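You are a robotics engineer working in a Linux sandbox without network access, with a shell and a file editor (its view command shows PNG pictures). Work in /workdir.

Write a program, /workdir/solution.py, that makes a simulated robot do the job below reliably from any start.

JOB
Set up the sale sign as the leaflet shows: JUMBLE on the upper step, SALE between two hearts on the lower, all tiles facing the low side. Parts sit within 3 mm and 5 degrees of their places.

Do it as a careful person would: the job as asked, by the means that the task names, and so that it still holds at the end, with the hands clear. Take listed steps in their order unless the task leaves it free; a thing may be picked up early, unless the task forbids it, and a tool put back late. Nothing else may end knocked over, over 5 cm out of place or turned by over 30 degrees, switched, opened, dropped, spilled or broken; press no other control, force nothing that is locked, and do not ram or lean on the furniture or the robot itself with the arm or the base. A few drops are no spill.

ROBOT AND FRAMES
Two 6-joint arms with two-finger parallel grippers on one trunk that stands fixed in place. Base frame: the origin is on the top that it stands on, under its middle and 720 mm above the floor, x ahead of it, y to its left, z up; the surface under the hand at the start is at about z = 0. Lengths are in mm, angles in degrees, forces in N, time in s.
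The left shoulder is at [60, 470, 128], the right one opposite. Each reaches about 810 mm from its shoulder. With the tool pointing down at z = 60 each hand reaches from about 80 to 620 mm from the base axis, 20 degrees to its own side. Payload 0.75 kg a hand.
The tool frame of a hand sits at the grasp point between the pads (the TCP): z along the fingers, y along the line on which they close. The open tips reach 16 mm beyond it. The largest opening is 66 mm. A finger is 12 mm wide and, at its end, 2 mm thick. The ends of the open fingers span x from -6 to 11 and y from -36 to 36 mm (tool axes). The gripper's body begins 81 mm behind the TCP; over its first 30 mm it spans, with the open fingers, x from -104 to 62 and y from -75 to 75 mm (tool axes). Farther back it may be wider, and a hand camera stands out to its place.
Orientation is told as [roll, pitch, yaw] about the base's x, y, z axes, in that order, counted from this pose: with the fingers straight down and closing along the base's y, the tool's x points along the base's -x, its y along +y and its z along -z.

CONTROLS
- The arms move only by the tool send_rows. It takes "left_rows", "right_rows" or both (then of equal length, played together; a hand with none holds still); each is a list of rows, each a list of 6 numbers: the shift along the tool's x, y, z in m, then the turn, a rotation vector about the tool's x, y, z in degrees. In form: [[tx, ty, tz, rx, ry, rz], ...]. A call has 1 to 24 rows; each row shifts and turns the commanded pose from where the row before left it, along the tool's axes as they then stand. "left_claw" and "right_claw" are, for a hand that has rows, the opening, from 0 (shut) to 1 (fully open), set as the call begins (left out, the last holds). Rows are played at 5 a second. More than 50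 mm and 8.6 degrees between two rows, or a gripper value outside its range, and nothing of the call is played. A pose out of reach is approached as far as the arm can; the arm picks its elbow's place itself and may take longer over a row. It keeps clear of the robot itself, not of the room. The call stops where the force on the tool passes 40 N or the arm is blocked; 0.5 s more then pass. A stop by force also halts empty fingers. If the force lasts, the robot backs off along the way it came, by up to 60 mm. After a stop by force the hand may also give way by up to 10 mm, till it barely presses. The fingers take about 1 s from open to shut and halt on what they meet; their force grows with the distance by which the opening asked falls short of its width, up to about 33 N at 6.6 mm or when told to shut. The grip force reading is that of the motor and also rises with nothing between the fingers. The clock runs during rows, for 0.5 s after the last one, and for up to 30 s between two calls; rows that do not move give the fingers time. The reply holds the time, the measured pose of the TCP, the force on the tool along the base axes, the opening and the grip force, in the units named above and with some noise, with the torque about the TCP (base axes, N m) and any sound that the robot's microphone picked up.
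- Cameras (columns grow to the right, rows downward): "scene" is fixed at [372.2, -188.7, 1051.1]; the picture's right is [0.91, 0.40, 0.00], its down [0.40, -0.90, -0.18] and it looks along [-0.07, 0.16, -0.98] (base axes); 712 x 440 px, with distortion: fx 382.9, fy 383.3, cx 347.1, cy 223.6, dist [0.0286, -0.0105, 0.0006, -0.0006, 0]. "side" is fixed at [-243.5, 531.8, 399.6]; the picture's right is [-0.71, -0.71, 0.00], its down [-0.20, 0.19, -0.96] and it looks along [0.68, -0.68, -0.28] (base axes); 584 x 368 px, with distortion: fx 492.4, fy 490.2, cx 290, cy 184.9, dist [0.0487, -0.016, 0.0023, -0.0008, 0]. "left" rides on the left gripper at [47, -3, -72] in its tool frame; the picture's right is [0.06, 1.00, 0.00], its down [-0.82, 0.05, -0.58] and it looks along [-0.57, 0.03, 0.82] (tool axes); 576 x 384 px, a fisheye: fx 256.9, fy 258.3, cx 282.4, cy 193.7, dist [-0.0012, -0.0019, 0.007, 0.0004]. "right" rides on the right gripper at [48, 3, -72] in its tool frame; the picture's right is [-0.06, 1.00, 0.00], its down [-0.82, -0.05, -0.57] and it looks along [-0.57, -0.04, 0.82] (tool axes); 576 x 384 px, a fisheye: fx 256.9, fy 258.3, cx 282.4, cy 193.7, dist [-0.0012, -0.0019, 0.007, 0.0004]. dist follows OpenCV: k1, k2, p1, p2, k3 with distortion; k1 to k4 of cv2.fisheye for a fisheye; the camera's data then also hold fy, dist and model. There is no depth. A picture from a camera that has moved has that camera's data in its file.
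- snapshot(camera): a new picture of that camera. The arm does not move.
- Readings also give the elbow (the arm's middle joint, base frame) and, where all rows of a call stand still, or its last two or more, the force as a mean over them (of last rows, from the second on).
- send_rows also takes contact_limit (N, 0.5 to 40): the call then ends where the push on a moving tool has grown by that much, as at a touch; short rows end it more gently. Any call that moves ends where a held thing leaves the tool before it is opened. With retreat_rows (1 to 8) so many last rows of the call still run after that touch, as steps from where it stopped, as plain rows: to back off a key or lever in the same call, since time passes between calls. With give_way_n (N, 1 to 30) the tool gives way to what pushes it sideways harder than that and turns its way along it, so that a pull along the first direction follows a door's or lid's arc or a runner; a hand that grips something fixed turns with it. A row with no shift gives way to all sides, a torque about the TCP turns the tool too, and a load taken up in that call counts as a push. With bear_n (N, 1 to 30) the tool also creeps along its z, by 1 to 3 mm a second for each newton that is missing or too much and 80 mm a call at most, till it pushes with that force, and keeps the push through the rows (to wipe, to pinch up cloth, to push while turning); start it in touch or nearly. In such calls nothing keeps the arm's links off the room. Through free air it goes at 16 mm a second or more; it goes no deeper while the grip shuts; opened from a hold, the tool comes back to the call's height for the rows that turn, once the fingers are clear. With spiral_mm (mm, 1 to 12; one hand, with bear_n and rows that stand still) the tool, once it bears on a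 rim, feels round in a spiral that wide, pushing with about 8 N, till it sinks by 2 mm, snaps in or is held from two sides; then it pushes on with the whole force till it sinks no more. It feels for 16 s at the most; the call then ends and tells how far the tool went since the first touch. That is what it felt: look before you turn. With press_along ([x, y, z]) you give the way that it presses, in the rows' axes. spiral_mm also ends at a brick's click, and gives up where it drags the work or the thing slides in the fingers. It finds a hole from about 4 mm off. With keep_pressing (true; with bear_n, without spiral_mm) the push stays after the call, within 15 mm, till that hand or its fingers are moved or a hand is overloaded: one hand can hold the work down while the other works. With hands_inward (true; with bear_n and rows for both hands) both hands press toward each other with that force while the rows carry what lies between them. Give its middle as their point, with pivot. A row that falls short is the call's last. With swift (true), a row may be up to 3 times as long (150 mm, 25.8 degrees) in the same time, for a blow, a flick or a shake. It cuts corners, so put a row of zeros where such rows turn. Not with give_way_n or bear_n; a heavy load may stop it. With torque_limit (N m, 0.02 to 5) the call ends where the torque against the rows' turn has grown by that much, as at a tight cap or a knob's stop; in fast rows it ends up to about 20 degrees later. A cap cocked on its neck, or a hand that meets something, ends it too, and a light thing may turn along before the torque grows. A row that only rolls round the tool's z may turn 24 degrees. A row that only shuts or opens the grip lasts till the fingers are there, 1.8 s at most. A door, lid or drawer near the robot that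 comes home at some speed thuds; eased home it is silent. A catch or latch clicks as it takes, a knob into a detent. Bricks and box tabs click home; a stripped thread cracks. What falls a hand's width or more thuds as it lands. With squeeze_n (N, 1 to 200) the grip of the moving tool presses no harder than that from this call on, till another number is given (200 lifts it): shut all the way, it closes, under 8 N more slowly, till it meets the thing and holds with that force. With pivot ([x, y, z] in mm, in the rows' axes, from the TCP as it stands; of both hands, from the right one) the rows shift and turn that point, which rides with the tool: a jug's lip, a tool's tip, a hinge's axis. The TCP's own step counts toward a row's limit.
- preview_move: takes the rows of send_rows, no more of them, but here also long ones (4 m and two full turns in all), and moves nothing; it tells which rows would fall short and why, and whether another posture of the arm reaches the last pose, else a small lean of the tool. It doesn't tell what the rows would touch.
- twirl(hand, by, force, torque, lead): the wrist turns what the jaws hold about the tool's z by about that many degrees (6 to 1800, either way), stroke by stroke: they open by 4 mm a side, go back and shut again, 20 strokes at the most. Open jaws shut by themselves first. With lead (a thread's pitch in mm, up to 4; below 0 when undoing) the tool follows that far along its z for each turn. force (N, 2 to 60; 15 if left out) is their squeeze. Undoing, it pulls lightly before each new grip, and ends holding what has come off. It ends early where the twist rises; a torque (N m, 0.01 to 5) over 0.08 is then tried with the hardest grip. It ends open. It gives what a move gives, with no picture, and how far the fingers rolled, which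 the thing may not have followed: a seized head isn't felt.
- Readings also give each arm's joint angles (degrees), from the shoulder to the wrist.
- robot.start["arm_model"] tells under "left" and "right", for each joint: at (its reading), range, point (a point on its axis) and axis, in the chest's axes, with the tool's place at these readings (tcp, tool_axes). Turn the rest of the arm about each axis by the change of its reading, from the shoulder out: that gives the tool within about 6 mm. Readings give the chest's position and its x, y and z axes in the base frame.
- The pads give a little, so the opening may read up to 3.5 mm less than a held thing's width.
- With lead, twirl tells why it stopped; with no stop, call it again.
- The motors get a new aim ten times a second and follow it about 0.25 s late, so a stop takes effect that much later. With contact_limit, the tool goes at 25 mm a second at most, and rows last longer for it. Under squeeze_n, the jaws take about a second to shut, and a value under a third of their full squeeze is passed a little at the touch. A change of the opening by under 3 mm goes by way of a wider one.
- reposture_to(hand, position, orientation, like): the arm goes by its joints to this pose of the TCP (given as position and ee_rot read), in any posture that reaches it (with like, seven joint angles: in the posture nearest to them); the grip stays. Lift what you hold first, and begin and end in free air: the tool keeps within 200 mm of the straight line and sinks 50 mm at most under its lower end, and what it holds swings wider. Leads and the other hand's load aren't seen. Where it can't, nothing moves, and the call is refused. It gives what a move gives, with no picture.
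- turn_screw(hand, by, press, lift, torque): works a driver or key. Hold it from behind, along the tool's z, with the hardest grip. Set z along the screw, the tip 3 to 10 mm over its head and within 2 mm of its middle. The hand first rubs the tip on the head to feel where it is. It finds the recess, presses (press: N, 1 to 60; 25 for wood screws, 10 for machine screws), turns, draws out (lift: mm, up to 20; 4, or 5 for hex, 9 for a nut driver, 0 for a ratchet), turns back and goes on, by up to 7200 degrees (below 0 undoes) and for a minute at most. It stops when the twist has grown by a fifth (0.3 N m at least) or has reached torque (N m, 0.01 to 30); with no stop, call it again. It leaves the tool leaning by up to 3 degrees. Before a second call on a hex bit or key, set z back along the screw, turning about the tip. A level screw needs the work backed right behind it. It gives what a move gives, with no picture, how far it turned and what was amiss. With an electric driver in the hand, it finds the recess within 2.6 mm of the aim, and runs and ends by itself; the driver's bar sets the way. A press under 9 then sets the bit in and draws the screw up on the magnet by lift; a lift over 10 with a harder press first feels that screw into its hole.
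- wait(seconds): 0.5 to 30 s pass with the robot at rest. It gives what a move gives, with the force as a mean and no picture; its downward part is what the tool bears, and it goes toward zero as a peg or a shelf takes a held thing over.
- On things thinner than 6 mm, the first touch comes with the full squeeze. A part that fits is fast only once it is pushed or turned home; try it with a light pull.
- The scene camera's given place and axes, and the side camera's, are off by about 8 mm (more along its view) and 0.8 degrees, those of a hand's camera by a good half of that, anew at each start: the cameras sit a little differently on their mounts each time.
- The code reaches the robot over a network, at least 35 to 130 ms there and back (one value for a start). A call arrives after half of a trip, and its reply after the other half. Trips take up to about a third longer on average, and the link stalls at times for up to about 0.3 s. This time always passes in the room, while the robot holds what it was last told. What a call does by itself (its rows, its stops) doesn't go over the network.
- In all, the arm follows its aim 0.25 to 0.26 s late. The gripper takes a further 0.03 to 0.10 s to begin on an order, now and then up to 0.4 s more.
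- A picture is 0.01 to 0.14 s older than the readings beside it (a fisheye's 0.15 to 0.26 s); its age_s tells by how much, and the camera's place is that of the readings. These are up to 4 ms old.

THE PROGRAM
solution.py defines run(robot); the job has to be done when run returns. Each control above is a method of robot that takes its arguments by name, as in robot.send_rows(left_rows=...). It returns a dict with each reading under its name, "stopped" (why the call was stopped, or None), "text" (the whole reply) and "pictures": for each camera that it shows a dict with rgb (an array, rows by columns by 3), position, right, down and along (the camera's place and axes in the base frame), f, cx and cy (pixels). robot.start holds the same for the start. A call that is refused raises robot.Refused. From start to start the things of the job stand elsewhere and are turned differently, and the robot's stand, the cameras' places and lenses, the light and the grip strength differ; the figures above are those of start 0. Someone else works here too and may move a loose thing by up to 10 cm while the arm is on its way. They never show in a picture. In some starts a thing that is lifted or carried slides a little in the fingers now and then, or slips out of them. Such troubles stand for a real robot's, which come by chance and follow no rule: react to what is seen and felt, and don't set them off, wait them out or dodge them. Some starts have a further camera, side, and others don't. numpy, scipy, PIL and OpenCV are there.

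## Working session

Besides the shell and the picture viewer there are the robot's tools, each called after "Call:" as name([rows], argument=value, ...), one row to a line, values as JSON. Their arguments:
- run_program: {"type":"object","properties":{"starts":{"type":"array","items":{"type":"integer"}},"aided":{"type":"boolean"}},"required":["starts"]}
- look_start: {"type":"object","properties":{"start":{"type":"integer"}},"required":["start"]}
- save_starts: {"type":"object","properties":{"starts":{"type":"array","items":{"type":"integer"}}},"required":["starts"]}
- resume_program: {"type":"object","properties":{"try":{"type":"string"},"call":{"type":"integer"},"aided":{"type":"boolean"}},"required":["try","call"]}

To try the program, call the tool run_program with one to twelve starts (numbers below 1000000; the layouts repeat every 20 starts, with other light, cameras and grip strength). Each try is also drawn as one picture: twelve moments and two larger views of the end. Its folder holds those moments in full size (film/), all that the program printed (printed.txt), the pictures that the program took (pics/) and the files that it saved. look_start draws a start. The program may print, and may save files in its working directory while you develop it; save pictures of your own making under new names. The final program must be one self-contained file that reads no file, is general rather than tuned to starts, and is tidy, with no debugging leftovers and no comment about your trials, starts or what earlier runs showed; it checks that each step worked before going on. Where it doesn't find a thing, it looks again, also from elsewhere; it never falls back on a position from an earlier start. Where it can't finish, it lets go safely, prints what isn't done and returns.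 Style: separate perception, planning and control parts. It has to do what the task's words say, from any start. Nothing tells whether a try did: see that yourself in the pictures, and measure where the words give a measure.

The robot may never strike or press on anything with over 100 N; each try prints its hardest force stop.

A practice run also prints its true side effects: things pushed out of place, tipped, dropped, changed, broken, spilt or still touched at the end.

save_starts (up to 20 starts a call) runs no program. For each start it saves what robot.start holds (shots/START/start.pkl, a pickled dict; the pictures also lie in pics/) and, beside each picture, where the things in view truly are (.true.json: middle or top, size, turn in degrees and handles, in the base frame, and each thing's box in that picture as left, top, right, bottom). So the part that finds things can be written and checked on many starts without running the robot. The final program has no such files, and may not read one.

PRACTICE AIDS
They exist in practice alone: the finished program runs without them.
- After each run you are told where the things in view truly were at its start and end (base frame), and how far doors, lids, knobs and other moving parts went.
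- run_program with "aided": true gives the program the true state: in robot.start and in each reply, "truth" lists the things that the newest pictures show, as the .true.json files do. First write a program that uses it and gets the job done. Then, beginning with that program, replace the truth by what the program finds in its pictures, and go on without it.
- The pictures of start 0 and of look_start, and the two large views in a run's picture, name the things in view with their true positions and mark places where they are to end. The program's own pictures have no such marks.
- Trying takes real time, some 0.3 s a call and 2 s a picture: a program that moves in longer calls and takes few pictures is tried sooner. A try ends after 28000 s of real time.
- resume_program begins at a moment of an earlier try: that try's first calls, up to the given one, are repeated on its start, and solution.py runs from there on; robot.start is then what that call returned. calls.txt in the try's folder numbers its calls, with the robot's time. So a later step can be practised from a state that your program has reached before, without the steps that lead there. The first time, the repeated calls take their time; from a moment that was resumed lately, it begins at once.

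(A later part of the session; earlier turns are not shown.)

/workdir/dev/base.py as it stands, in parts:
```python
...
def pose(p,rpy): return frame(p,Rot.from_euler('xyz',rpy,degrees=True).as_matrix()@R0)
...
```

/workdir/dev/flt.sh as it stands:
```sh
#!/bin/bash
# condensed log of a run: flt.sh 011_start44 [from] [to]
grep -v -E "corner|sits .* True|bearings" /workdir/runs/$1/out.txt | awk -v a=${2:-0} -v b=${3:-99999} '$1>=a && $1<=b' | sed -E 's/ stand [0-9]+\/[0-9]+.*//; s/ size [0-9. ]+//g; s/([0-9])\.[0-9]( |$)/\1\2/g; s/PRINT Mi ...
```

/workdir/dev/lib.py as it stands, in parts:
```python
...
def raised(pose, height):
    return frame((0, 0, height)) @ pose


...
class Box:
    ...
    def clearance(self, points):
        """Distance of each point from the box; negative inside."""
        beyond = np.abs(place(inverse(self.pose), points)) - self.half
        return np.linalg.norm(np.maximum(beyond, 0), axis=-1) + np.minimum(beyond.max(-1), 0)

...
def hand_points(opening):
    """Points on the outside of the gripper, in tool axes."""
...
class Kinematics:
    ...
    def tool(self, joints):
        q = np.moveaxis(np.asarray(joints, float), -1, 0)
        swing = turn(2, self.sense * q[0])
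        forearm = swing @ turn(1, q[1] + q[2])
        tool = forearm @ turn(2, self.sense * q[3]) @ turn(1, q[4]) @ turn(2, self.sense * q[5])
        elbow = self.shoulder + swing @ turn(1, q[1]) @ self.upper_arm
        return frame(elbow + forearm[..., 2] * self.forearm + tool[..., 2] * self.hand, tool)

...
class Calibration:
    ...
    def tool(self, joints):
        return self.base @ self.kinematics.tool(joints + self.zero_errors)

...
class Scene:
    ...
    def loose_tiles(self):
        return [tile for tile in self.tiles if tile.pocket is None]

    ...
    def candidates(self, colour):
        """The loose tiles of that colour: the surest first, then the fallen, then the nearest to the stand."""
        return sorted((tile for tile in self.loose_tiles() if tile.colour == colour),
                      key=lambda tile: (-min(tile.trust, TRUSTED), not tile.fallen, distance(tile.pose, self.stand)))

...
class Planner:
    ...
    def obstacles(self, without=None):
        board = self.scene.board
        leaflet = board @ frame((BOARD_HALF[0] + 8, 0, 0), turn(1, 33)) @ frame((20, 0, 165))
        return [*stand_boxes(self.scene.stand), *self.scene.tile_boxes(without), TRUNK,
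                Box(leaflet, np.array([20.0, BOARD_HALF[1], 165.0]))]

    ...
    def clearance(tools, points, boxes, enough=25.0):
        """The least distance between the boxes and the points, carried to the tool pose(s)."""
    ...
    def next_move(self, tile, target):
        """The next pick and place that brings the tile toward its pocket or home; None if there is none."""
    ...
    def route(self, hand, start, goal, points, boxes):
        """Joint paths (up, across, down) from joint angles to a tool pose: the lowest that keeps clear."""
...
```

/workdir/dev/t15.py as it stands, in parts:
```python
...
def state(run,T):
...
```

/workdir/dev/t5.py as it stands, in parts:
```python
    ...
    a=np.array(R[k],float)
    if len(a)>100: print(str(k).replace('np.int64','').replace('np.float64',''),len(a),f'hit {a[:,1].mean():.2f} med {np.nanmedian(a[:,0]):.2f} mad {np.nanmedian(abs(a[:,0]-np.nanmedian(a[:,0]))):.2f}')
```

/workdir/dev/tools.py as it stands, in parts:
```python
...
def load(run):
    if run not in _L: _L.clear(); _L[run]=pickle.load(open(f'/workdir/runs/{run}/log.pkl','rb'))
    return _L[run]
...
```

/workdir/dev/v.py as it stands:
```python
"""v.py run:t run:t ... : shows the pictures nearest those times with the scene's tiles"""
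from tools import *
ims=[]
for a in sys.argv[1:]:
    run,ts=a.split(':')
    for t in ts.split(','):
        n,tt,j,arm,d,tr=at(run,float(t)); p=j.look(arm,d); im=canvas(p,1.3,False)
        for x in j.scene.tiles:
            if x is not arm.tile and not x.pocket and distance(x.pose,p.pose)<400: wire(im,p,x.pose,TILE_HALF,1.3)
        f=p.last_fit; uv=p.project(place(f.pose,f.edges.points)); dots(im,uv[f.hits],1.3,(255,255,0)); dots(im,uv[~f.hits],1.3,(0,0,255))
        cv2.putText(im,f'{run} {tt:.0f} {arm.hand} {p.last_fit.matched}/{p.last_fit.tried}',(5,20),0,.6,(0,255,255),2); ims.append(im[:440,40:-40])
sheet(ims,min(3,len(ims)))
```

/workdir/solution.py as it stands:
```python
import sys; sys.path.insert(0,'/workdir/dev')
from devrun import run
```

Call:
run_program(starts=[160,161,162,163,164,165,166,167], aided=true)

```text
start 160: the program ran to its end; ended at 1113 s after 675 calls; force stops 0; side effects: none; picture: runs/016_start160/film.png
truly, at the start (base frame, mm): red letter tile middle [475.0, 108.0, 42.0], turned -99.0 degrees; orange letter tile middle [345.0, -415.0, 42.0], turned -88.0 degrees; yellow letter tile middle [308.0, -314.0, 42.0], turned -68.0 degrees; green letter tile middle [430.0, 195.0, 42.0], turned -86.0 degrees; blue letter tile middle [237.0, -319.0, 42.0], turned 16.0 degrees; purple letter tile middle [220.0, 108.0, 42.0], turned -106.0 degrees; heart tile middle [260.0, 195.0, 42.0], turned -108.0 degrees; teal letter tile middle [308.0, 125.0, 42.0], turned 25.0 degrees; pink letter tile middle [430.0, -415.0, 42.0], turned -99.0 degrees; blue letter tile middle [475.0, -328.0, 42.0], turned -100.0 degrees; purple letter tile middle [390.0, 108.0, 42.0], turned -72.0 degrees; heart tile middle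 [357.0, 207.0, 42.0], turned 136.0 degrees; stepped sign stand middle [317.0, -110.0, 51.0], turned -90.0 degrees; cream job board middle [345.0, -110.0, 6.0], turned -90.0 degrees; brown letter tile middle [390.0, -328.0, 42.0], turned -78.0 degrees; grey letter tile middle [260.0, -415.0, 42.0], turned -91.0 degrees
truly, at the end (base frame, mm): red letter tile middle [345.0, 10.0, 106.0], turned -90.0 degrees; orange letter tile middle [345.0, -38.0, 106.0], turned -90.0 degrees; yellow letter tile middle [345.0, -86.0, 106.0], turned -90.0 degrees; green letter tile middle [345.0, -134.0, 106.0], turned -90.0 degrees; blue letter tile middle [345.0, -182.0, 106.0], turned -90.0 degrees; purple letter tile middle [289.0, -183.0, 56.0], turned -90.0 degrees; heart tile middle [289.0, -230.0, 56.0], turned -90.0 degrees; teal letter tile middle [289.0, -38.0, 56.0], turned -89.0 degrees; pink letter tile middle [289.0, -86.0, 56.0], turned -90.0 degrees; blue letter tile middle [289.0, -134.0, 56.0], turned -90.0 degrees; purple letter tile middle [345.0, -230.0, 106.0], turned -90.0 degrees; heart tile middle [289.0, 10.0, 56.0], turned -90.0 degrees; grey letter tile middle [260.0, -415.0, 42.0], turned -91.0 degrees; brown letter tile middle [390.0, -328.0, 42.0], turned -78.0 degrees; stepped sign stand middle [317.0, -110.0, 51.0], turned -90.0 degrees; cream job board middle [345.0, -110.0, 6.0], turned -90.0 degrees
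Mishap: (injected) it left the tool
Mishap: (injected) it left the tool
Mishap: the place for the tile is no longer free
Mishap: the blue tile doesn't show where it was
The sign is set up.

start 161: the program ran to its end; ended at 1184 s after 778 calls; force stops 0; side effects: none; picture: runs/016_start161/film.png
truly, at the start (base frame, mm): red letter tile middle [488.0, 119.0, 42.0], turned 79.0 degrees; orange letter tile middle [345.0, -415.0, 42.0], turned -88.0 degrees; yellow letter tile middle [313.0, -345.0, 42.0], turned -178.0 degrees; green letter tile middle [430.0, 195.0, 42.0], turned -86.0 degrees; blue letter tile middle [220.0, -328.0, 42.0], turned -85.0 degrees; purple letter tile middle [220.0, 108.0, 42.0], turned -106.0 degrees; heart tile middle [260.0, 195.0, 42.0], turned -108.0 degrees; teal letter tile middle [305.0, 108.0, 42.0], turned -78.0 degrees; pink letter tile middle [430.0, -415.0, 42.0], turned -99.0 degrees; blue letter tile middle [475.0, -328.0, 42.0], turned -100.0 degrees; purple letter tile middle [371.0, 106.0, 42.0], turned -172.0 degrees; heart tile middle [345.0, 195.0, 42.0], turned -91.0 degrees; stepped sign stand middle [317.0, -110.0, 51.0], turned -90.0 degrees; cream job board middle [345.0, -110.0, 6.0], turned -90.0 degrees; brown letter tile middle [390.0, -328.0, 42.0], turned -78.0 degrees; sale sign leaflet middle [648.0, -93.0, 133.0], turned -92.0 degrees
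truly, at the end (base frame, mm): red letter tile middle [345.0, 10.0, 106.0], turned -90.0 degrees; orange letter tile middle [345.0, -38.0, 106.0], turned -90.0 degrees; yellow letter tile middle [345.0, -86.0, 106.0], turned -90.0 degrees; green letter tile middle [345.0, -134.0, 106.0], turned -90.0 degrees; blue letter tile middle [345.0, -182.0, 106.0], turned -90.0 degrees; purple letter tile middle [289.0, -182.0, 56.0], turned -91.0 degrees; heart tile middle [289.0, -230.0, 56.0], turned -90.0 degrees; teal letter tile middle [289.0, -38.0, 56.0], turned -90.0 degrees; pink letter tile middle [289.0, -86.0, 56.0], turned -90.0 degrees; blue letter tile middle [289.0, -134.0, 56.0], turned -90.0 degrees; purple letter tile middle [345.0, -230.0, 106.0], turned -90.0 degrees; heart tile middle [289.0, 10.0, 56.0], turned -90.0 degrees; grey letter tile middle [260.0, -415.0, 42.0], turned -91.0 degrees; brown letter tile middle [390.0, -328.0, 42.0], turned -78.0 degrees; stepped sign stand middle [317.0, -110.0, 51.0], turned -90.0 degrees; cream job board middle [345.0, -110.0, 6.0], turned -90.0 degrees
Mishap: (injected) it left the tool
Mishap: (injected) it left the tool
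Mishap: the place for the tile is no longer free
Mishap: the teal tile doesn't show where it was
Mishap: (injected) it left the tool
Mishap: (injected) it left the tool
Mishap: things have changed round the white tile
The sign is set up.

start 162: the program ran to its end; ended at 1493 s after 924 calls; force stops 0; side effects: none; picture: runs/016_start162/film.png
truly, at the start (base frame, mm): red letter tile middle [525.0, 58.0, 42.0], turned -99.0 degrees; orange letter tile middle [395.0, -465.0, 42.0], turned -88.0 degrees; yellow letter tile middle [347.0, -364.0, 42.0], turned 110.0 degrees; green letter tile middle [480.0, 145.0, 42.0], turned -86.0 degrees; blue letter tile middle [270.0, -378.0, 42.0], turned -85.0 degrees; purple letter tile middle [270.0, 58.0, 42.0], turned -106.0 degrees; heart tile middle [310.0, 145.0, 42.0], turned -108.0 degrees; teal letter tile middle [355.0, 58.0, 42.0], turned -78.0 degrees; pink letter tile middle [480.0, -465.0, 42.0], turned -99.0 degrees; blue letter tile middle [525.0, -378.0, 42.0], turned -100.0 degrees; purple letter tile middle [440.0, 58.0, 42.0], turned -72.0 degrees; heart tile middle [395.0, 145.0, 42.0], turned -91.0 degrees; stepped sign stand middle [367.0, -160.0, 51.0], turned -90.0 degrees; cream job board middle [395.0, -160.0, 6.0], turned -90.0 degrees; brown letter tile middle [440.0, -378.0, 42.0], turned -78.0 degrees; grey letter tile middle [310.0, -465.0, 42.0], turned -91.0 degrees
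truly, at the end (base frame, mm): red letter tile middle [395.0, -40.0, 106.0], turned -90.0 degrees; orange letter tile middle [395.0, -88.0, 106.0], turned -89.0 degrees; yellow letter tile middle [395.0, -136.0, 106.0], turned -90.0 degrees; green letter tile middle [395.0, -184.0, 106.0], turned -90.0 degrees; blue letter tile middle [395.0, -232.0, 106.0], turned -90.0 degrees; purple letter tile middle [339.0, -232.0, 56.0], turned -90.0 degrees; heart tile middle [339.0, -280.0, 56.0], turned -90.0 degrees; teal letter tile middle [339.0, -88.0, 56.0], turned -90.0 degrees; pink letter tile middle [339.0, -136.0, 56.0], turned -90.0 degrees; blue letter tile middle [339.0, -184.0, 56.0], turned -90.0 degrees; purple letter tile middle [395.0, -280.0, 106.0], turned -90.0 degrees; heart tile middle [339.0, -41.0, 56.0], turned -90.0 degrees; grey letter tile middle [310.0, -465.0, 42.0], turned -91.0 degrees; brown letter tile middle [440.0, -378.0, 42.0], turned -78.0 degrees; stepped sign stand middle [367.0, -160.0, 51.0], turned -90.0 degrees; cream job board middle [395.0, -160.0, 6.0], turned -90.0 degrees
Mishap: (injected) it left the tool
Mishap: the yellow tile doesn't show where it was
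Mishap: the yellow tile doesn't show where it was
Mishap: there is no room round the yellow tile
Mishap: the yellow tile doesn't show where it was
Mishap: the yellow tile doesn't show where it was
Mishap: the yellow tile doesn't show where it was
Mishap: the yellow tile doesn't show where it was
Mishap: (injected) it left the tool
Mishap: the place for the tile is no longer free
Mishap: (injected) it left the tool
Mishap: (injected) it left the tool
The sign is set up.

start 163: the program ran to its end; ended at 1339 s after 835 calls; force stops 0; side effects: none; picture: runs/016_start163/film.png
truly, at the start (base frame, mm): red letter tile middle [525.0, 108.0, 42.0], turned -99.0 degrees; orange letter tile middle [401.0, -397.0, 42.0], turned 102.0 degrees; yellow letter tile middle [355.0, -328.0, 42.0], turned -95.0 degrees; green letter tile middle [498.0, 199.0, 42.0], turned 15.0 degrees; blue letter tile middle [270.0, -328.0, 42.0], turned -85.0 degrees; purple letter tile middle [270.0, 108.0, 42.0], turned -106.0 degrees; heart tile middle [310.0, 195.0, 42.0], turned -108.0 degrees; teal letter tile middle [355.0, 108.0, 42.0], turned -78.0 degrees; pink letter tile middle [467.0, -416.0, 42.0], turned -36.0 degrees; blue letter tile middle [525.0, -328.0, 42.0], turned -100.0 degrees; purple letter tile middle [440.0, 108.0, 42.0], turned -72.0 degrees; heart tile middle [395.0, 195.0, 42.0], turned -91.0 degrees; stepped sign stand middle [367.0, -110.0, 51.0], turned -90.0 degrees; cream job board middle [395.0, -110.0, 6.0], turned -90.0 degrees; brown letter tile middle [440.0, -328.0, 42.0], turned -78.0 degrees; grey letter tile middle [310.0, -415.0, 42.0], turned -91.0 degrees
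truly, at the end (base frame, mm): red letter tile middle [395.0, 10.0, 106.0], turned -90.0 degrees; orange letter tile middle [395.0, -38.0, 106.0], turned -90.0 degrees; yellow letter tile middle [395.0, -86.0, 106.0], turned -90.0 degrees; green letter tile middle [395.0, -134.0, 106.0], turned -90.0 degrees; blue letter tile middle [395.0, -182.0, 106.0], turned -90.0 degrees; purple letter tile middle [339.0, -182.0, 56.0], turned -90.0 degrees; heart tile middle [339.0, -230.0, 56.0], turned -90.0 degrees; teal letter tile middle [339.0, -38.0, 56.0], turned -90.0 degrees; pink letter tile middle [339.0, -86.0, 56.0], turned -90.0 degrees; blue letter tile middle [339.0, -134.0, 56.0], turned -90.0 degrees; purple letter tile middle [395.0, -230.0, 106.0], turned -90.0 degrees; heart tile middle [339.0, 10.0, 56.0], turned -90.0 degrees; grey letter tile middle [310.0, -415.0, 42.0], turned -91.0 degrees; brown letter tile middle [440.0, -328.0, 42.0], turned -78.0 degrees; stepped sign stand middle [367.0, -110.0, 51.0], turned -90.0 degrees; cream job board middle [395.0, -110.0, 6.0], turned -90.0 degrees
Mishap: (injected) it left the tool
Mishap: (injected) it left the tool
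Mishap: (injected) it left the tool
Mishap: the teal tile doesn't show where it was
Mishap: (injected) it left the tool
The sign is set up.

start 164: the program ran to its end; ended at 1108 s after 690 calls; force stops 0; side effects: none; picture: runs/016_start164/film.png
truly, at the start (base frame, mm): red letter tile middle [525.0, 108.0, 42.0], turned -99.0 degrees; orange letter tile middle [413.0, -419.0, 42.0], turned 87.0 degrees; yellow letter tile middle [368.0, -313.0, 42.0], turned -3.0 degrees; green letter tile middle [480.0, 195.0, 42.0], turned -86.0 degrees; blue letter tile middle [275.0, -313.0, 42.0], turned 152.0 degrees; purple letter tile middle [270.0, 108.0, 42.0], turned -106.0 degrees; heart tile middle [310.0, 195.0, 42.0], turned -108.0 degrees; teal letter tile middle [355.0, 108.0, 42.0], turned -78.0 degrees; pink letter tile middle [480.0, -415.0, 42.0], turned -99.0 degrees; blue letter tile middle [513.0, -316.0, 42.0], turned -36.0 degrees; purple letter tile middle [440.0, 108.0, 42.0], turned -72.0 degrees; heart tile middle [385.0, 214.0, 42.0], turned 74.0 degrees; stepped sign stand middle [367.0, -110.0, 51.0], turned -90.0 degrees; cream job board middle [395.0, -110.0, 6.0], turned -90.0 degrees; brown letter tile middle [440.0, -328.0, 42.0], turned -78.0 degrees; grey letter tile middle [310.0, -415.0, 42.0], turned -91.0 degrees
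truly, at the end (base frame, mm): red letter tile middle [394.0, 9.0, 106.0], turned -90.0 degrees; orange letter tile middle [395.0, -38.0, 106.0], turned -90.0 degrees; yellow letter tile middle [395.0, -86.0, 106.0], turned -90.0 degrees; green letter tile middle [395.0, -134.0, 106.0], turned -90.0 degrees; blue letter tile middle [395.0, -182.0, 106.0], turned -90.0 degrees; purple letter tile middle [339.0, -182.0, 56.0], turned -90.0 degrees; heart tile middle [338.0, 9.0, 56.0], turned -90.0 degrees; teal letter tile middle [338.0, -39.0, 56.0], turned -90.0 degrees; pink letter tile middle [339.0, -87.0, 56.0], turned -89.0 degrees; blue letter tile middle [338.0, -135.0, 56.0], turned -90.0 degrees; purple letter tile middle [395.0, -230.0, 106.0], turned -90.0 degrees; heart tile middle [339.0, -230.0, 56.0], turned -90.0 degrees; grey letter tile middle [310.0, -415.0, 42.0], turned -91.0 degrees; brown letter tile middle [440.0, -328.0, 42.0], turned -78.0 degrees; stepped sign stand middle [367.0, -111.0, 51.0], turned -90.0 degrees; cream job board middle [395.0, -110.0, 6.0], turned -90.0 degrees
Mishap: (injected) it left the tool
Mishap: (injected) it left the tool
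Mishap: (injected) it left the tool
Mishap: (injected) it left the tool
Mishap: the place for the tile is no longer free
The sign is set up.

start 165: the program ran to its end; ended at 1046 s after 645 calls; force stops 0; side effects: none; picture: runs/016_start165/film.png
truly, at the start (base frame, mm): red letter tile middle [525.0, 108.0, 42.0], turned -99.0 degrees; orange letter tile middle [395.0, -415.0, 42.0], turned -88.0 degrees; yellow letter tile middle [370.0, -345.0, 42.0], turned 44.0 degrees; green letter tile middle [480.0, 195.0, 42.0], turned -86.0 degrees; blue letter tile middle [270.0, -328.0, 42.0], turned -85.0 degrees; purple letter tile middle [270.0, 108.0, 42.0], turned -106.0 degrees; heart tile middle [310.0, 195.0, 42.0], turned -108.0 degrees; teal letter tile middle [368.0, 123.0, 42.0], turned -116.0 degrees; pink letter tile middle [480.0, -415.0, 42.0], turned -99.0 degrees; blue letter tile middle [525.0, -328.0, 42.0], turned -100.0 degrees; purple letter tile middle [440.0, 108.0, 42.0], turned -72.0 degrees; heart tile middle [395.0, 195.0, 42.0], turned -91.0 degrees; stepped sign stand middle [367.0, -110.0, 51.0], turned -90.0 degrees; cream job board middle [395.0, -110.0, 6.0], turned -90.0 degrees; brown letter tile middle [440.0, -328.0, 42.0], turned -78.0 degrees; grey letter tile middle [310.0, -415.0, 42.0], turned -91.0 degrees
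truly, at the end (base frame, mm): red letter tile middle [395.0, 10.0, 106.0], turned -90.0 degrees; orange letter tile middle [395.0, -38.0, 106.0], turned -90.0 degrees; yellow letter tile middle [395.0, -86.0, 106.0], turned -90.0 degrees; green letter tile middle [395.0, -134.0, 106.0], turned -90.0 degrees; blue letter tile middle [395.0, -182.0, 106.0], turned -90.0 degrees; purple letter tile middle [339.0, -182.0, 56.0], turned -90.0 degrees; heart tile middle [339.0, -230.0, 56.0], turned -90.0 degrees; teal letter tile middle [339.0, -38.0, 56.0], turned -90.0 degrees; pink letter tile middle [339.0, -86.0, 56.0], turned -90.0 degrees; blue letter tile middle [339.0, -135.0, 56.0], turned -90.0 degrees; purple letter tile middle [395.0, -230.0, 106.0], turned -90.0 degrees; heart tile middle [339.0, 10.0, 56.0], turned -90.0 degrees; grey letter tile middle [310.0, -415.0, 42.0], turned -91.0 degrees; brown letter tile middle [440.0, -328.0, 42.0], turned -78.0 degrees; stepped sign stand middle [367.0, -110.0, 51.0], turned -90.0 degrees; cream job board middle [395.0, -110.0, 6.0], turned -90.0 degrees
Mishap: (injected) it left the tool
Mishap: (injected) it left the tool
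Mishap: (injected) it left the tool
Mishap: the place for the tile is no longer free
The sign is set up.

start 166: the program ran to its end; ended at 1257 s after 808 calls; force stops 0; side effects: none; picture: runs/016_start166/film.png
truly, at the start (base frame, mm): red letter tile middle [535.0, 104.0, 42.0], turned -67.0 degrees; orange letter tile middle [410.0, -413.0, 42.0], turned 57.0 degrees; yellow letter tile middle [355.0, -328.0, 42.0], turned -95.0 degrees; green letter tile middle [480.0, 195.0, 42.0], turned -86.0 degrees; blue letter tile middle [280.0, -346.0, 42.0], turned -39.0 degrees; purple letter tile middle [270.0, 108.0, 42.0], turned -106.0 degrees; heart tile middle [326.0, 194.0, 42.0], turned -70.0 degrees; teal letter tile middle [355.0, 108.0, 42.0], turned -78.0 degrees; pink letter tile middle [480.0, -415.0, 42.0], turned -99.0 degrees; blue letter tile middle [525.0, -328.0, 42.0], turned -100.0 degrees; purple letter tile middle [440.0, 108.0, 42.0], turned -72.0 degrees; heart tile middle [395.0, 195.0, 42.0], turned -91.0 degrees; stepped sign stand middle [367.0, -110.0, 51.0], turned -90.0 degrees; cream job board middle [395.0, -110.0, 6.0], turned -90.0 degrees; brown letter tile middle [440.0, -328.0, 42.0], turned -78.0 degrees; grey letter tile middle [310.0, -415.0, 42.0], turned -91.0 degrees
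truly, at the end (base frame, mm): red letter tile middle [395.0, 10.0, 106.0], turned -90.0 degrees; orange letter tile middle [395.0, -38.0, 106.0], turned -90.0 degrees; yellow letter tile middle [395.0, -86.0, 106.0], turned -90.0 degrees; green letter tile middle [395.0, -135.0, 106.0], turned -90.0 degrees; blue letter tile middle [395.0, -182.0, 106.0], turned -90.0 degrees; purple letter tile middle [339.0, -182.0, 56.0], turned -90.0 degrees; heart tile middle [339.0, -230.0, 56.0], turned -90.0 degrees; teal letter tile middle [339.0, -38.0, 56.0], turned -90.0 degrees; pink letter tile middle [339.0, -87.0, 56.0], turned -90.0 degrees; blue letter tile middle [339.0, -134.0, 56.0], turned -90.0 degrees; purple letter tile middle [395.0, -230.0, 106.0], turned -90.0 degrees; heart tile middle [339.0, 10.0, 56.0], turned -90.0 degrees; grey letter tile middle [310.0, -415.0, 42.0], turned -91.0 degrees; brown letter tile middle [440.0, -328.0, 42.0], turned -78.0 degrees; stepped sign stand middle [367.0, -110.0, 51.0], turned -90.0 degrees; cream job board middle [395.0, -110.0, 6.0], turned -90.0 degrees
Mishap: (injected) it left the tool
Mishap: (injected) it left the tool
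Mishap: the green tile doesn't show where it was
Mishap: (injected) it left the tool
Mishap: no clear way for the right hand
Mishap: no clear way for the right hand
Mishap: no clear way for the right hand
Mishap: no clear way for the right hand
Mishap: no clear way for the right hand
Mishap: no clear way for the right hand
Mishap: the green tile doesn't show where it was
Mishap: (injected) it left the tool
The sign is set up.

start 167: the program ran to its end; ended at 1299 s after 818 calls; force stops 0; side effects: none; picture: runs/016_start167/film.png
truly, at the start (base frame, mm): red letter tile middle [507.0, 96.0, 42.0], turned -152.0 degrees; orange letter tile middle [395.0, -415.0, 42.0], turned -88.0 degrees; yellow letter tile middle [355.0, -328.0, 42.0], turned -95.0 degrees; green letter tile middle [464.0, 181.0, 42.0], turned 55.0 degrees; blue letter tile middle [270.0, -328.0, 42.0], turned -85.0 degrees; purple letter tile middle [270.0, 108.0, 42.0], turned -106.0 degrees; heart tile middle [310.0, 195.0, 42.0], turned -108.0 degrees; teal letter tile middle [355.0, 108.0, 42.0], turned -78.0 degrees; pink letter tile middle [480.0, -415.0, 42.0], turned -99.0 degrees; blue letter tile middle [505.0, -319.0, 42.0], turned 84.0 degrees; purple letter tile middle [440.0, 108.0, 42.0], turned -72.0 degrees; heart tile middle [395.0, 195.0, 42.0], turned -91.0 degrees; stepped sign stand middle [367.0, -110.0, 51.0], turned -90.0 degrees; cream job board middle [395.0, -110.0, 6.0], turned -90.0 degrees; brown letter tile middle [440.0, -328.0, 42.0], turned -78.0 degrees; grey letter tile middle [310.0, -415.0, 42.0], turned -91.0 degrees
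truly, at the end (base frame, mm): red letter tile middle [395.0, 10.0, 106.0], turned -90.0 degrees; orange letter tile middle [395.0, -38.0, 106.0], turned -90.0 degrees; yellow letter tile middle [395.0, -86.0, 106.0], turned -90.0 degrees; green letter tile middle [395.0, -134.0, 106.0], turned -90.0 degrees; blue letter tile middle [395.0, -182.0, 106.0], turned -90.0 degrees; purple letter tile middle [395.0, -231.0, 106.0], turned -90.0 degrees; heart tile middle [339.0, -230.0, 56.0], turned -89.0 degrees; teal letter tile middle [339.0, -38.0, 56.0], turned -90.0 degrees; pink letter tile middle [339.0, -87.0, 56.0], turned -90.0 degrees; blue letter tile middle [339.0, -135.0, 56.0], turned -90.0 degrees; purple letter tile middle [339.0, -182.0, 56.0], turned -90.0 degrees; heart tile middle [339.0, 10.0, 56.0], turned -90.0 degrees; grey letter tile middle [310.0, -415.0, 42.0], turned -91.0 degrees; brown letter tile middle [440.0, -328.0, 42.0], turned -78.0 degrees; stepped sign stand middle [367.0, -110.0, 51.0], turned -90.0 degrees; cream job board middle [395.0, -110.0, 6.0], turned -90.0 degrees
Mishap: (injected) it left the tool
Mishap: (injected) it left the tool
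Mishap: (injected) it left the tool
Mishap: things have changed round the purple tile
E in pocket 5 of the lower step doesn't sit right
Mishap: the teal tile doesn't show where it was
The sign is set up.
```

```bash
cd /workdir; rm -rf dev/src_016; cp -r src dev/src_016; cp dev/solution_013.py solution.py; for s in 160 161 162 163 164 165 166 167; do echo == $s; dev/flt.sh 016_start$s | grep -E -B1 -A1 "drag|: the|: no|: there|: things|sit right" | grep -v -E "^--" | cut -c1-105; done | head -210
```

```text
== 160
  499   add brown 266 -13 41 up -0 -0 1 q0.76 face 0 top 0
  499 : the place for the tile is no longer free
  520 set_down 210 -111 42
  807 take right pink True w18/16 moved -0 -0 0 at 428 -420 42 off -1 1 0
  838 : the blue tile doesn't show where it was
  841 FAULT blue believed at 521 -291 not 474 -333
== 161
  595 take right white True w42/41 moved 0 -0 0 at 216 -154 20 off 0 -0 -0
  602 : the place for the tile is no longer free
  617 set_down 209 -33 42
  660   add teal 301 101 41 up -0 -0 1 q0.82 face 0 top 1
  660 : the teal tile doesn't show where it was
  673 take left teal True w18/17 moved -0 0 0 at 300 102 42 off 0 -0 0
 1044 take right purple True w18/17 moved 0 -0 -1 at 216 98 41 off -1 0 0
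 1076 : things have changed round the white tile
 1079 seek_stand
== 162
  211 study yellow 8 6 trust 0 494 -23 33
  211 drag right yellow 494 -23 33 by 35 -35 0 z 0 42 -90
  222 : the yellow tile doesn't show where it was
  225 drag right yellow 494 -23 33 by 35 -35 0 z 0 57 -81
  237   add yellow 495 -20 33 up 0 1 0 q0.71 face 0 top 0
  237 : the yellow tile doesn't show where it was
  240 search yellow [529.79 -54.58  33.  ]
  284 study yellow 4 1 trust 0 496 -20 33
  291 : there is no room round the yellow tile
  300 study yellow 6 4 trust 0 496 -21 32
  306 study yellow 4 1 trust -1 496 -20 33
  306 drag left yellow 494 -15 27 by 35 -35 0 z 28 -49 -81
  319 : the yellow tile doesn't show where it was
  321 drag right yellow 494 -15 27 by 35 -35 0 z 0 57 -81
  340   add yellow 505 -28 20 up 1 0 0 q0.92 face 2 top 0
  340 : the yellow tile doesn't show where it was
  348 study yellow 4 0 trust 0 505 -28 20
  351 study yellow 6 0 trust 1 506 -29 19
  351 drag right yellow 506 -29 19 by 44 -164 0 z 21 36 -90
  368 : the yellow tile doesn't show where it was
      x1
  640 take right purple True w42/40 moved 1 0 -0 at 257 -13 22 off -1 -2 -0
  651 : the place for the tile is no longer free
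  672 set_down 257 -103 42
== 163
      x1
  643 drag left teal 508 82 21 by -12 48 0 z 22 -12 -96
  661 : the teal tile doesn't show where it was
  678 take left teal True w42/40 moved 0 -1 0 at 496 127 21 off -0 1 -0
== 164
  750 take right teal True w42/40 moved 0 0 -0 at 250 -282 21 off -0 -0 0
  759 : the place for the tile is no longer free
  781 set_down 253 -192 42
== 165
  772 take right pink True w42/40 moved 1 -0 0 at 256 -291 19 off -0 -0 0
  783 : the place for the tile is no longer free
  799 set_down 257 -201 42
== 166
  405   add green 491 189 42 up 0 -0 1 q0.97 face 0 top 0
  405 : the green tile doesn't show where it was
  414 study green 2 2 trust 0 491 188 43
  509 study green 2 1 trust 1 445 -135 32
  509 : no clear way for the right hand
      x2
  520 study green 3 2 trust 1 445 -135 33
  520 : no clear way for the right hand
      x2
  530 drag right green 445 -135 33 by 30 0 0 z -12 22 -96
  544   add green 473 -129 21 up -1 0 -0 q0.92 face 0 top 0
  544 : the green tile doesn't show where it was
  549 study green 0 0 trust 0 473 -129 21
  866 study white 8 0 trust 1 464 -135 19
  866 drag right white 464 -135 19 by 30 0 0 z -21 36 -90
  873   add grey 461 -155 43 up 0 0 1 q0.76 face 0 top 0
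  880   add white 496 -153 32 up -0 1 0 q0.74 face 0 top 0
  880   dragged to 487 -133 20 truth 326 194 42.0| 480 -126 21
  884 study white 10 0 trust 1 487 -133 20
== 167
  788   lacking []
  806 : things have changed round the purple tile
  822 take left purple True w42/40 moved -0 0 0 at 380 133 21 off 1 -0 -0
 1009   sits E False 0.87 -0 -0 -2 0 2 0 glyph 1 -1
 1009 PRINT E in pocket 5 of the lower step doesn't sit right
 1009 drag left teal 479 17 20 by -12 48 0 z -0 -42 -90
 1021 : the teal tile doesn't show where it was
 1024 drag left teal 479 17 20 by -12 48 0 z -0 -42 -90
 1040   dragged to 467 64 21 truth 457 76 21
 1059 take left teal True w42/40 moved 0 -0 -0 at 467 64 21 off -0 0 -0
```

```bash
cd /workdir && dev/flt.sh 016_start167 640 1300 | cut -c1-110; grep -E "sits E" runs/016_start167/out.txt | cut -c1-120; dev/flt.sh 016_start161 1040 1200; cd dev; python v.py 016_start162:222,237,319,368 016_start163:661 016_start167:1021
```

```text
  641 study teal 8 8 trust 1 479 17 20
  644 study teal 10 10 trust 1 479 17 20
  648 study teal 12 12 trust 1 479 17 20
  659 take right pink True w18/17 moved -0 -0 -0 at 470 -429 41 off -0 -0 -0
  701 take right blue True w18/17 moved 0 -0 0 at 499 -334 41 off 1 0 0
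  741 take left purple True w18/17 moved -0 0 -0 at 451 96 42 off 0 0 0
  749 FAULT drop purple at 373 34 139
  753 : (injected) it left the tool
  755 search purple [373.87  33.55 161.07]
  788   add purple 381 132 21 up 1 -0 0 q1.00 face 7 top 0
  788   stray purple 4 spot 385 129 9 truth 395 -231 106.0| 368 141 21
  788   lacking []
  806 : things have changed round the purple tile
  822 take left purple True w42/40 moved -0 0 0 at 380 133 21 off 1 -0 -0
  841 set_down 410 120 21
  857 take left purple True w42/40 moved 0 0 -0 at 412 120 21 off 0 0 -0
  874 set_down 266 6 42
  894 take right purple True w18/17 moved -0 0 -0 at 265 5 41 off 0 1 0
  927 take left white True w18/17 moved -0 -0 -0 at 325 188 42 off 0 0 -0
  943 set_down 266 6 42
  958 take right white True w18/17 moved 0 -0 0 at 264 5 41 off -0 -0 0
 1000   sits E False 0.88 -0 0 -1 -0 3 -0 glyph 1 -1
 1002   sits E False 0.88 -0 -0 -1 0 3 0 glyph 2 -2
 1005   sits E False 0.91 0 -0 -1 -1 2 -0 glyph 1 -1
 1009   sits E False 0.87 -0 -0 -2 0 2 0 glyph 1 -1
 1009 PRINT E in pocket 5 of the lower step doesn't sit right
 1009 drag left teal 479 17 20 by -12 48 0 z -0 -42 -90
 1021 : the teal tile doesn't show where it was
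 1024 drag left teal 479 17 20 by -12 48 0 z -0 -42 -90
 1040   dragged to 467 64 21 truth 457 76 21
 1059 take left teal True w42/40 moved 0 -0 -0 at 467 64 21 off -0 0 -0
 1079 set_down 470 118 21
 1092 take left teal True w42/40 moved 0 -0 -0 at 470 116 20 off 0 0 0
 1110 set_down 266 6 42
 1127 take right teal True w18/17 moved 2 -0 -0 at 267 4 41 off -0 0 -0
 1157 take right purple True w18/17 moved 0 -0 0 at 339 -189 54 off 0 0 -0
 1171 set_down 258 -173 42
 1186 take right purple True w18/17 moved -0 -0 -0 at 259 -172 39 off 0 0 0
 1204 set_down 255 -263 33
 1218 take right purple True w18/17 moved -0 -0 0 at 257 -262 32 off -2 -0 -0
 1235 set_down 255 -263 42
 1251 take right purple True w18/17 moved 0 -0 0 at 256 -261 41 off 0 -1 0
 1295 PRINT The sign is set up.
  512   sits E True 0.86 0.2 -0.0 -0.1 0.2 -0.1 -0.4 glyph 0.0 0.0 stand 250/310
  913   sits E True 0.91 0.1 0.8 -0.7 0.9 -0.2 0.1 glyph 0.0 0.0 stand 252/329
 1000   sits E True 0.98 0.2 -0.3 -0.3 -0.1 1.8 -0.1 glyph 2.0 1.2 stand 209/244
 1000   sits E False 0.88 -0.2 0.1 -1.8 -0.3 3.9 -0.2 glyph 1.7 -1.7 stand 209/244
 1002   sits E False 0.88 -0.3 -0.2 -1.0 0.2 3.2 0.1 glyph 2.0 -2.0 stand 237/288
 1005   sits E False 0.91 0.0 -0.0 -1.5 -1.6 2.7 -0.0 glyph 1.6 -1.6 stand 214/248
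 1009   sits E False 0.87 -0.1 -0.3 -2.0 0.9 2.2 0.4 glyph 1.1 -1.1 stand 270/351
 1270   sits E True 0.90 0.2 1.0 -0.9 0.8 -0.5 -0.3 glyph 0.0 0.0 stand 255/321
 1295   sits E True 0.98 0.2 -0.4 -0.3 -0.0 1.7 0.1 glyph 2.0 1.5 stand 214/241
 1295   sits E True 0.92 -0.2 0.3 -2.0 -0.3 4.0 -0.5 glyph 1.8 1.6 stand 214/241
 1044 take right purple True w18/17 moved 0 -0 -1 at 216 98 41 off -1 0 0
 1076 : things have changed round the white tile
 1079 seek_stand
 1090   stand 322 -116
 1104 take left white True w18/17 moved -0 -0 0 at 252 187 42 off 0 0 0
 1118 set_down 206 26 42
 1135 take right white True w18/17 moved 0 0 -0 at 206 25 40 off 0 0 0
 1180 PRINT The sign is set up.
```

View /workdir/m1.png

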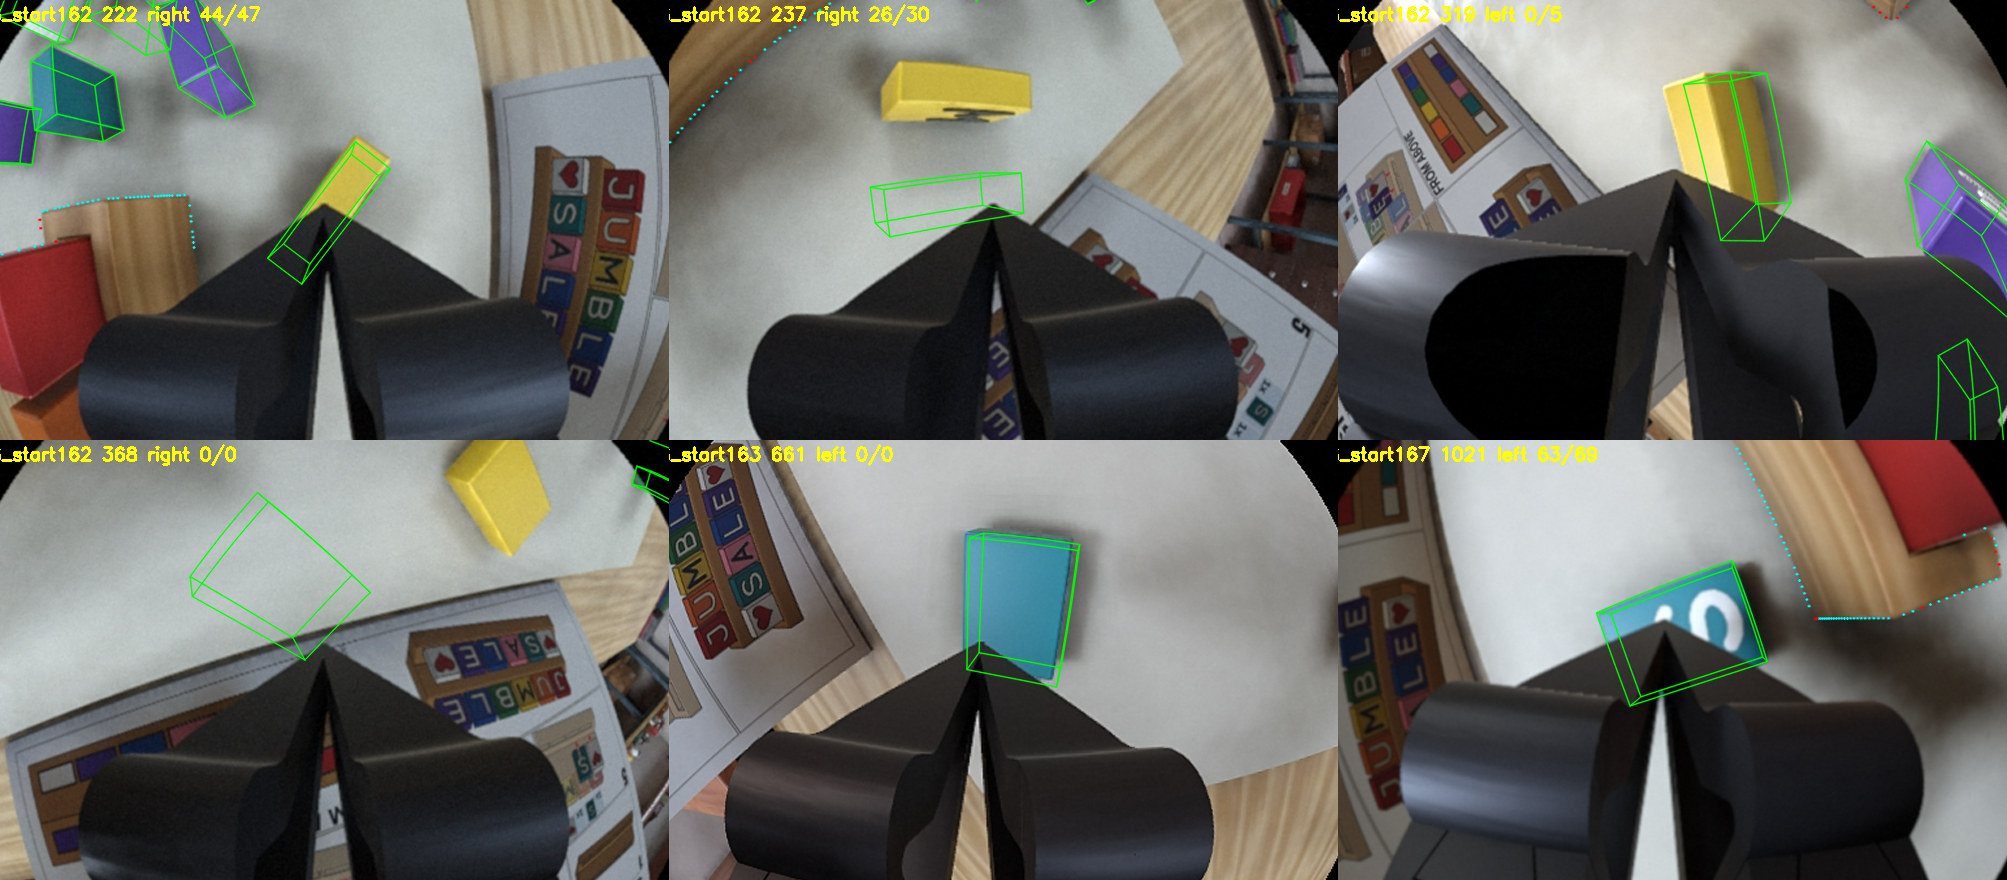

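```bash
cd /workdir/dev && cat > t29.py <<'E'
from t15 import *
L=load('016_start167'); t=0; last=None
for name,kw,r in L:
    if r and 't' in r: t=r['t']
    if name=='mark:state' and 780<t<915:
        sc,arms=pickle.loads(kw['state'])
        s=[(round(x.face,1),round(x.top,1),x.pose[2,:3].round(1).tolist(),x.looks) for x in sc.loose_tiles() if x.colour=='purple']
        if s!=last: print(round(t),s)
        last=s
t,j=state('016_start166',510); P=j.planner; sc=j.scene; tile=sc.candidates('green')[0]; target=POCKETS[3]
m=P.next_move(tile,target); arm=j.arms[m.hand]; goal=raised(tile.pose@m.grip.pose,HOVER); boxes=P.obstacles()
print(t,m.hand,m.grip.opening,arm.opening,goal[:3,3],goal[:3,2],arm.tool[:3,3])
for o in (66,m.grip.opening): print(o,P.clearance(goal,hand_points(o),boxes),P.route(m.hand,arm.joints,goal,hand_points(o),boxes) is not None)
E
python t29.py | sed 's/np.float64//g'
```

```text
788 []
806 [((9.0), (0.0), [1.0, 0.0, -0.0], 0)]
808 [((7.0), (0.7), [1.0, 0.0, -0.0], 0)]
834 [((6.6), (0.7), [1.0, 0.0, -0.0], 0)]
867 [((7.8), (0.7), [1.0, 0.0, 0.0], 0)]
890 [((7.8), (0.7), [-0.0, -0.0, 1.0], 0)]
904 [((7.8), (0.7), [0.3, 0.2, 0.9], 0)]
913 []Traceback (most recent call last):
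  File "/workdir/dev/t29.py", line 11, in <module>
    m=P.next_move(tile,target); arm=j.arms[m.hand]; goal=raised(tile.pose@m.grip.pose,HOVER); boxes=P.obstacles()
                                           ^^^^^^
AttributeError: 'NoneType' object has no attribute 'hand'
```

```bash
cd /workdir && dev/flt.sh 016_start166 470 560; cd dev; cat > t29.py <<'E'
from t15 import *
for T in (509.9,513,516,521,524):
    t,j=state('016_start166',T); P=j.planner; sc=j.scene; tile=sc.candidates('green')[0]; target=POCKETS[3]
    m=P.next_move(tile,target); print(T,t,tile.pose[:3,3],m is not None)
    if m is None: continue
    arm=j.arms[m.hand]; goal=raised(tile.pose@m.grip.pose,HOVER); boxes=P.obstacles()
    print(t,m.hand,m.grip.opening,arm.opening,goal[:3,3],goal[:3,2],arm.tool[:3,3])
    for o in (66,m.grip.opening): print(o,P.clearance(goal,hand_points(o),boxes),P.route(m.hand,arm.joints,goal,hand_points(o),boxes) is not None)
E
python t29.py | sed 's/np.float64//g'
```

```text
  472 : (injected) it left the tool
  474 search green [ 476.27 -201.83  176.28]
  492   add green 445 -135 33 up 0 1 -0 q1.00 face 0 top 0
  492   stray green 3 spot 446 -126 9 truth 439 -129 33
  492   lacking []
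  502 study green 1 0 trust 1 444 -135 32
  509 study green 2 1 trust 1 445 -135 32
  509 : no clear way for the right hand
      x2
  520 study green 3 2 trust 1 445 -135 33
  520 : no clear way for the right hand
      x2
  530 drag right green 445 -135 33 by 30 0 0 z -12 22 -96
  544   add green 473 -129 21 up -1 0 -0 q0.92 face 0 top 0
  544 : the green tile doesn't show where it was
  549 study green 0 0 trust 0 473 -129 21
  556 study green 2 2 trust 0 469 -130 20
509.9 509.4 [ 444.78 -135.28   32.04] False
513 512.8 [ 445.48 -134.95   32.71] True
512.8 right 26.0 66.0 [ 453.   -154.82   91.33] [-0.21  0.57 -0.79] [ 437.76 -169.3   128.06]
66 -5.375039996935765 False
26.0 10.856876562568676 True
516 515.5 [ 445.48 -134.95   32.71] True
515.5 right 26.0 66.0 [ 453.   -154.82   91.33] [-0.21  0.57 -0.79] [ 437.95 -169.7   128.57]
66 -5.375039996935765 False
26.0 10.856876562568676 True
521 520.5 [ 445.48 -134.95   32.71] True
520.5 right 26.0 66.0 [ 453.   -154.82   91.33] [-0.21  0.57 -0.79] [ 439.06 -168.91  128.06]
66 -5.375039996935765 False
26.0 10.856876562568676 True
524 523.0 [ 445.85 -134.99   33.01] True
523.0 right 26.0 66.0 [ 453.42 -154.83   91.64] [-0.22  0.57 -0.8 ] [ 439.26 -168.41  128.57]
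66 -5.143066967765105 False
26.0 11.076423325245049 True
```

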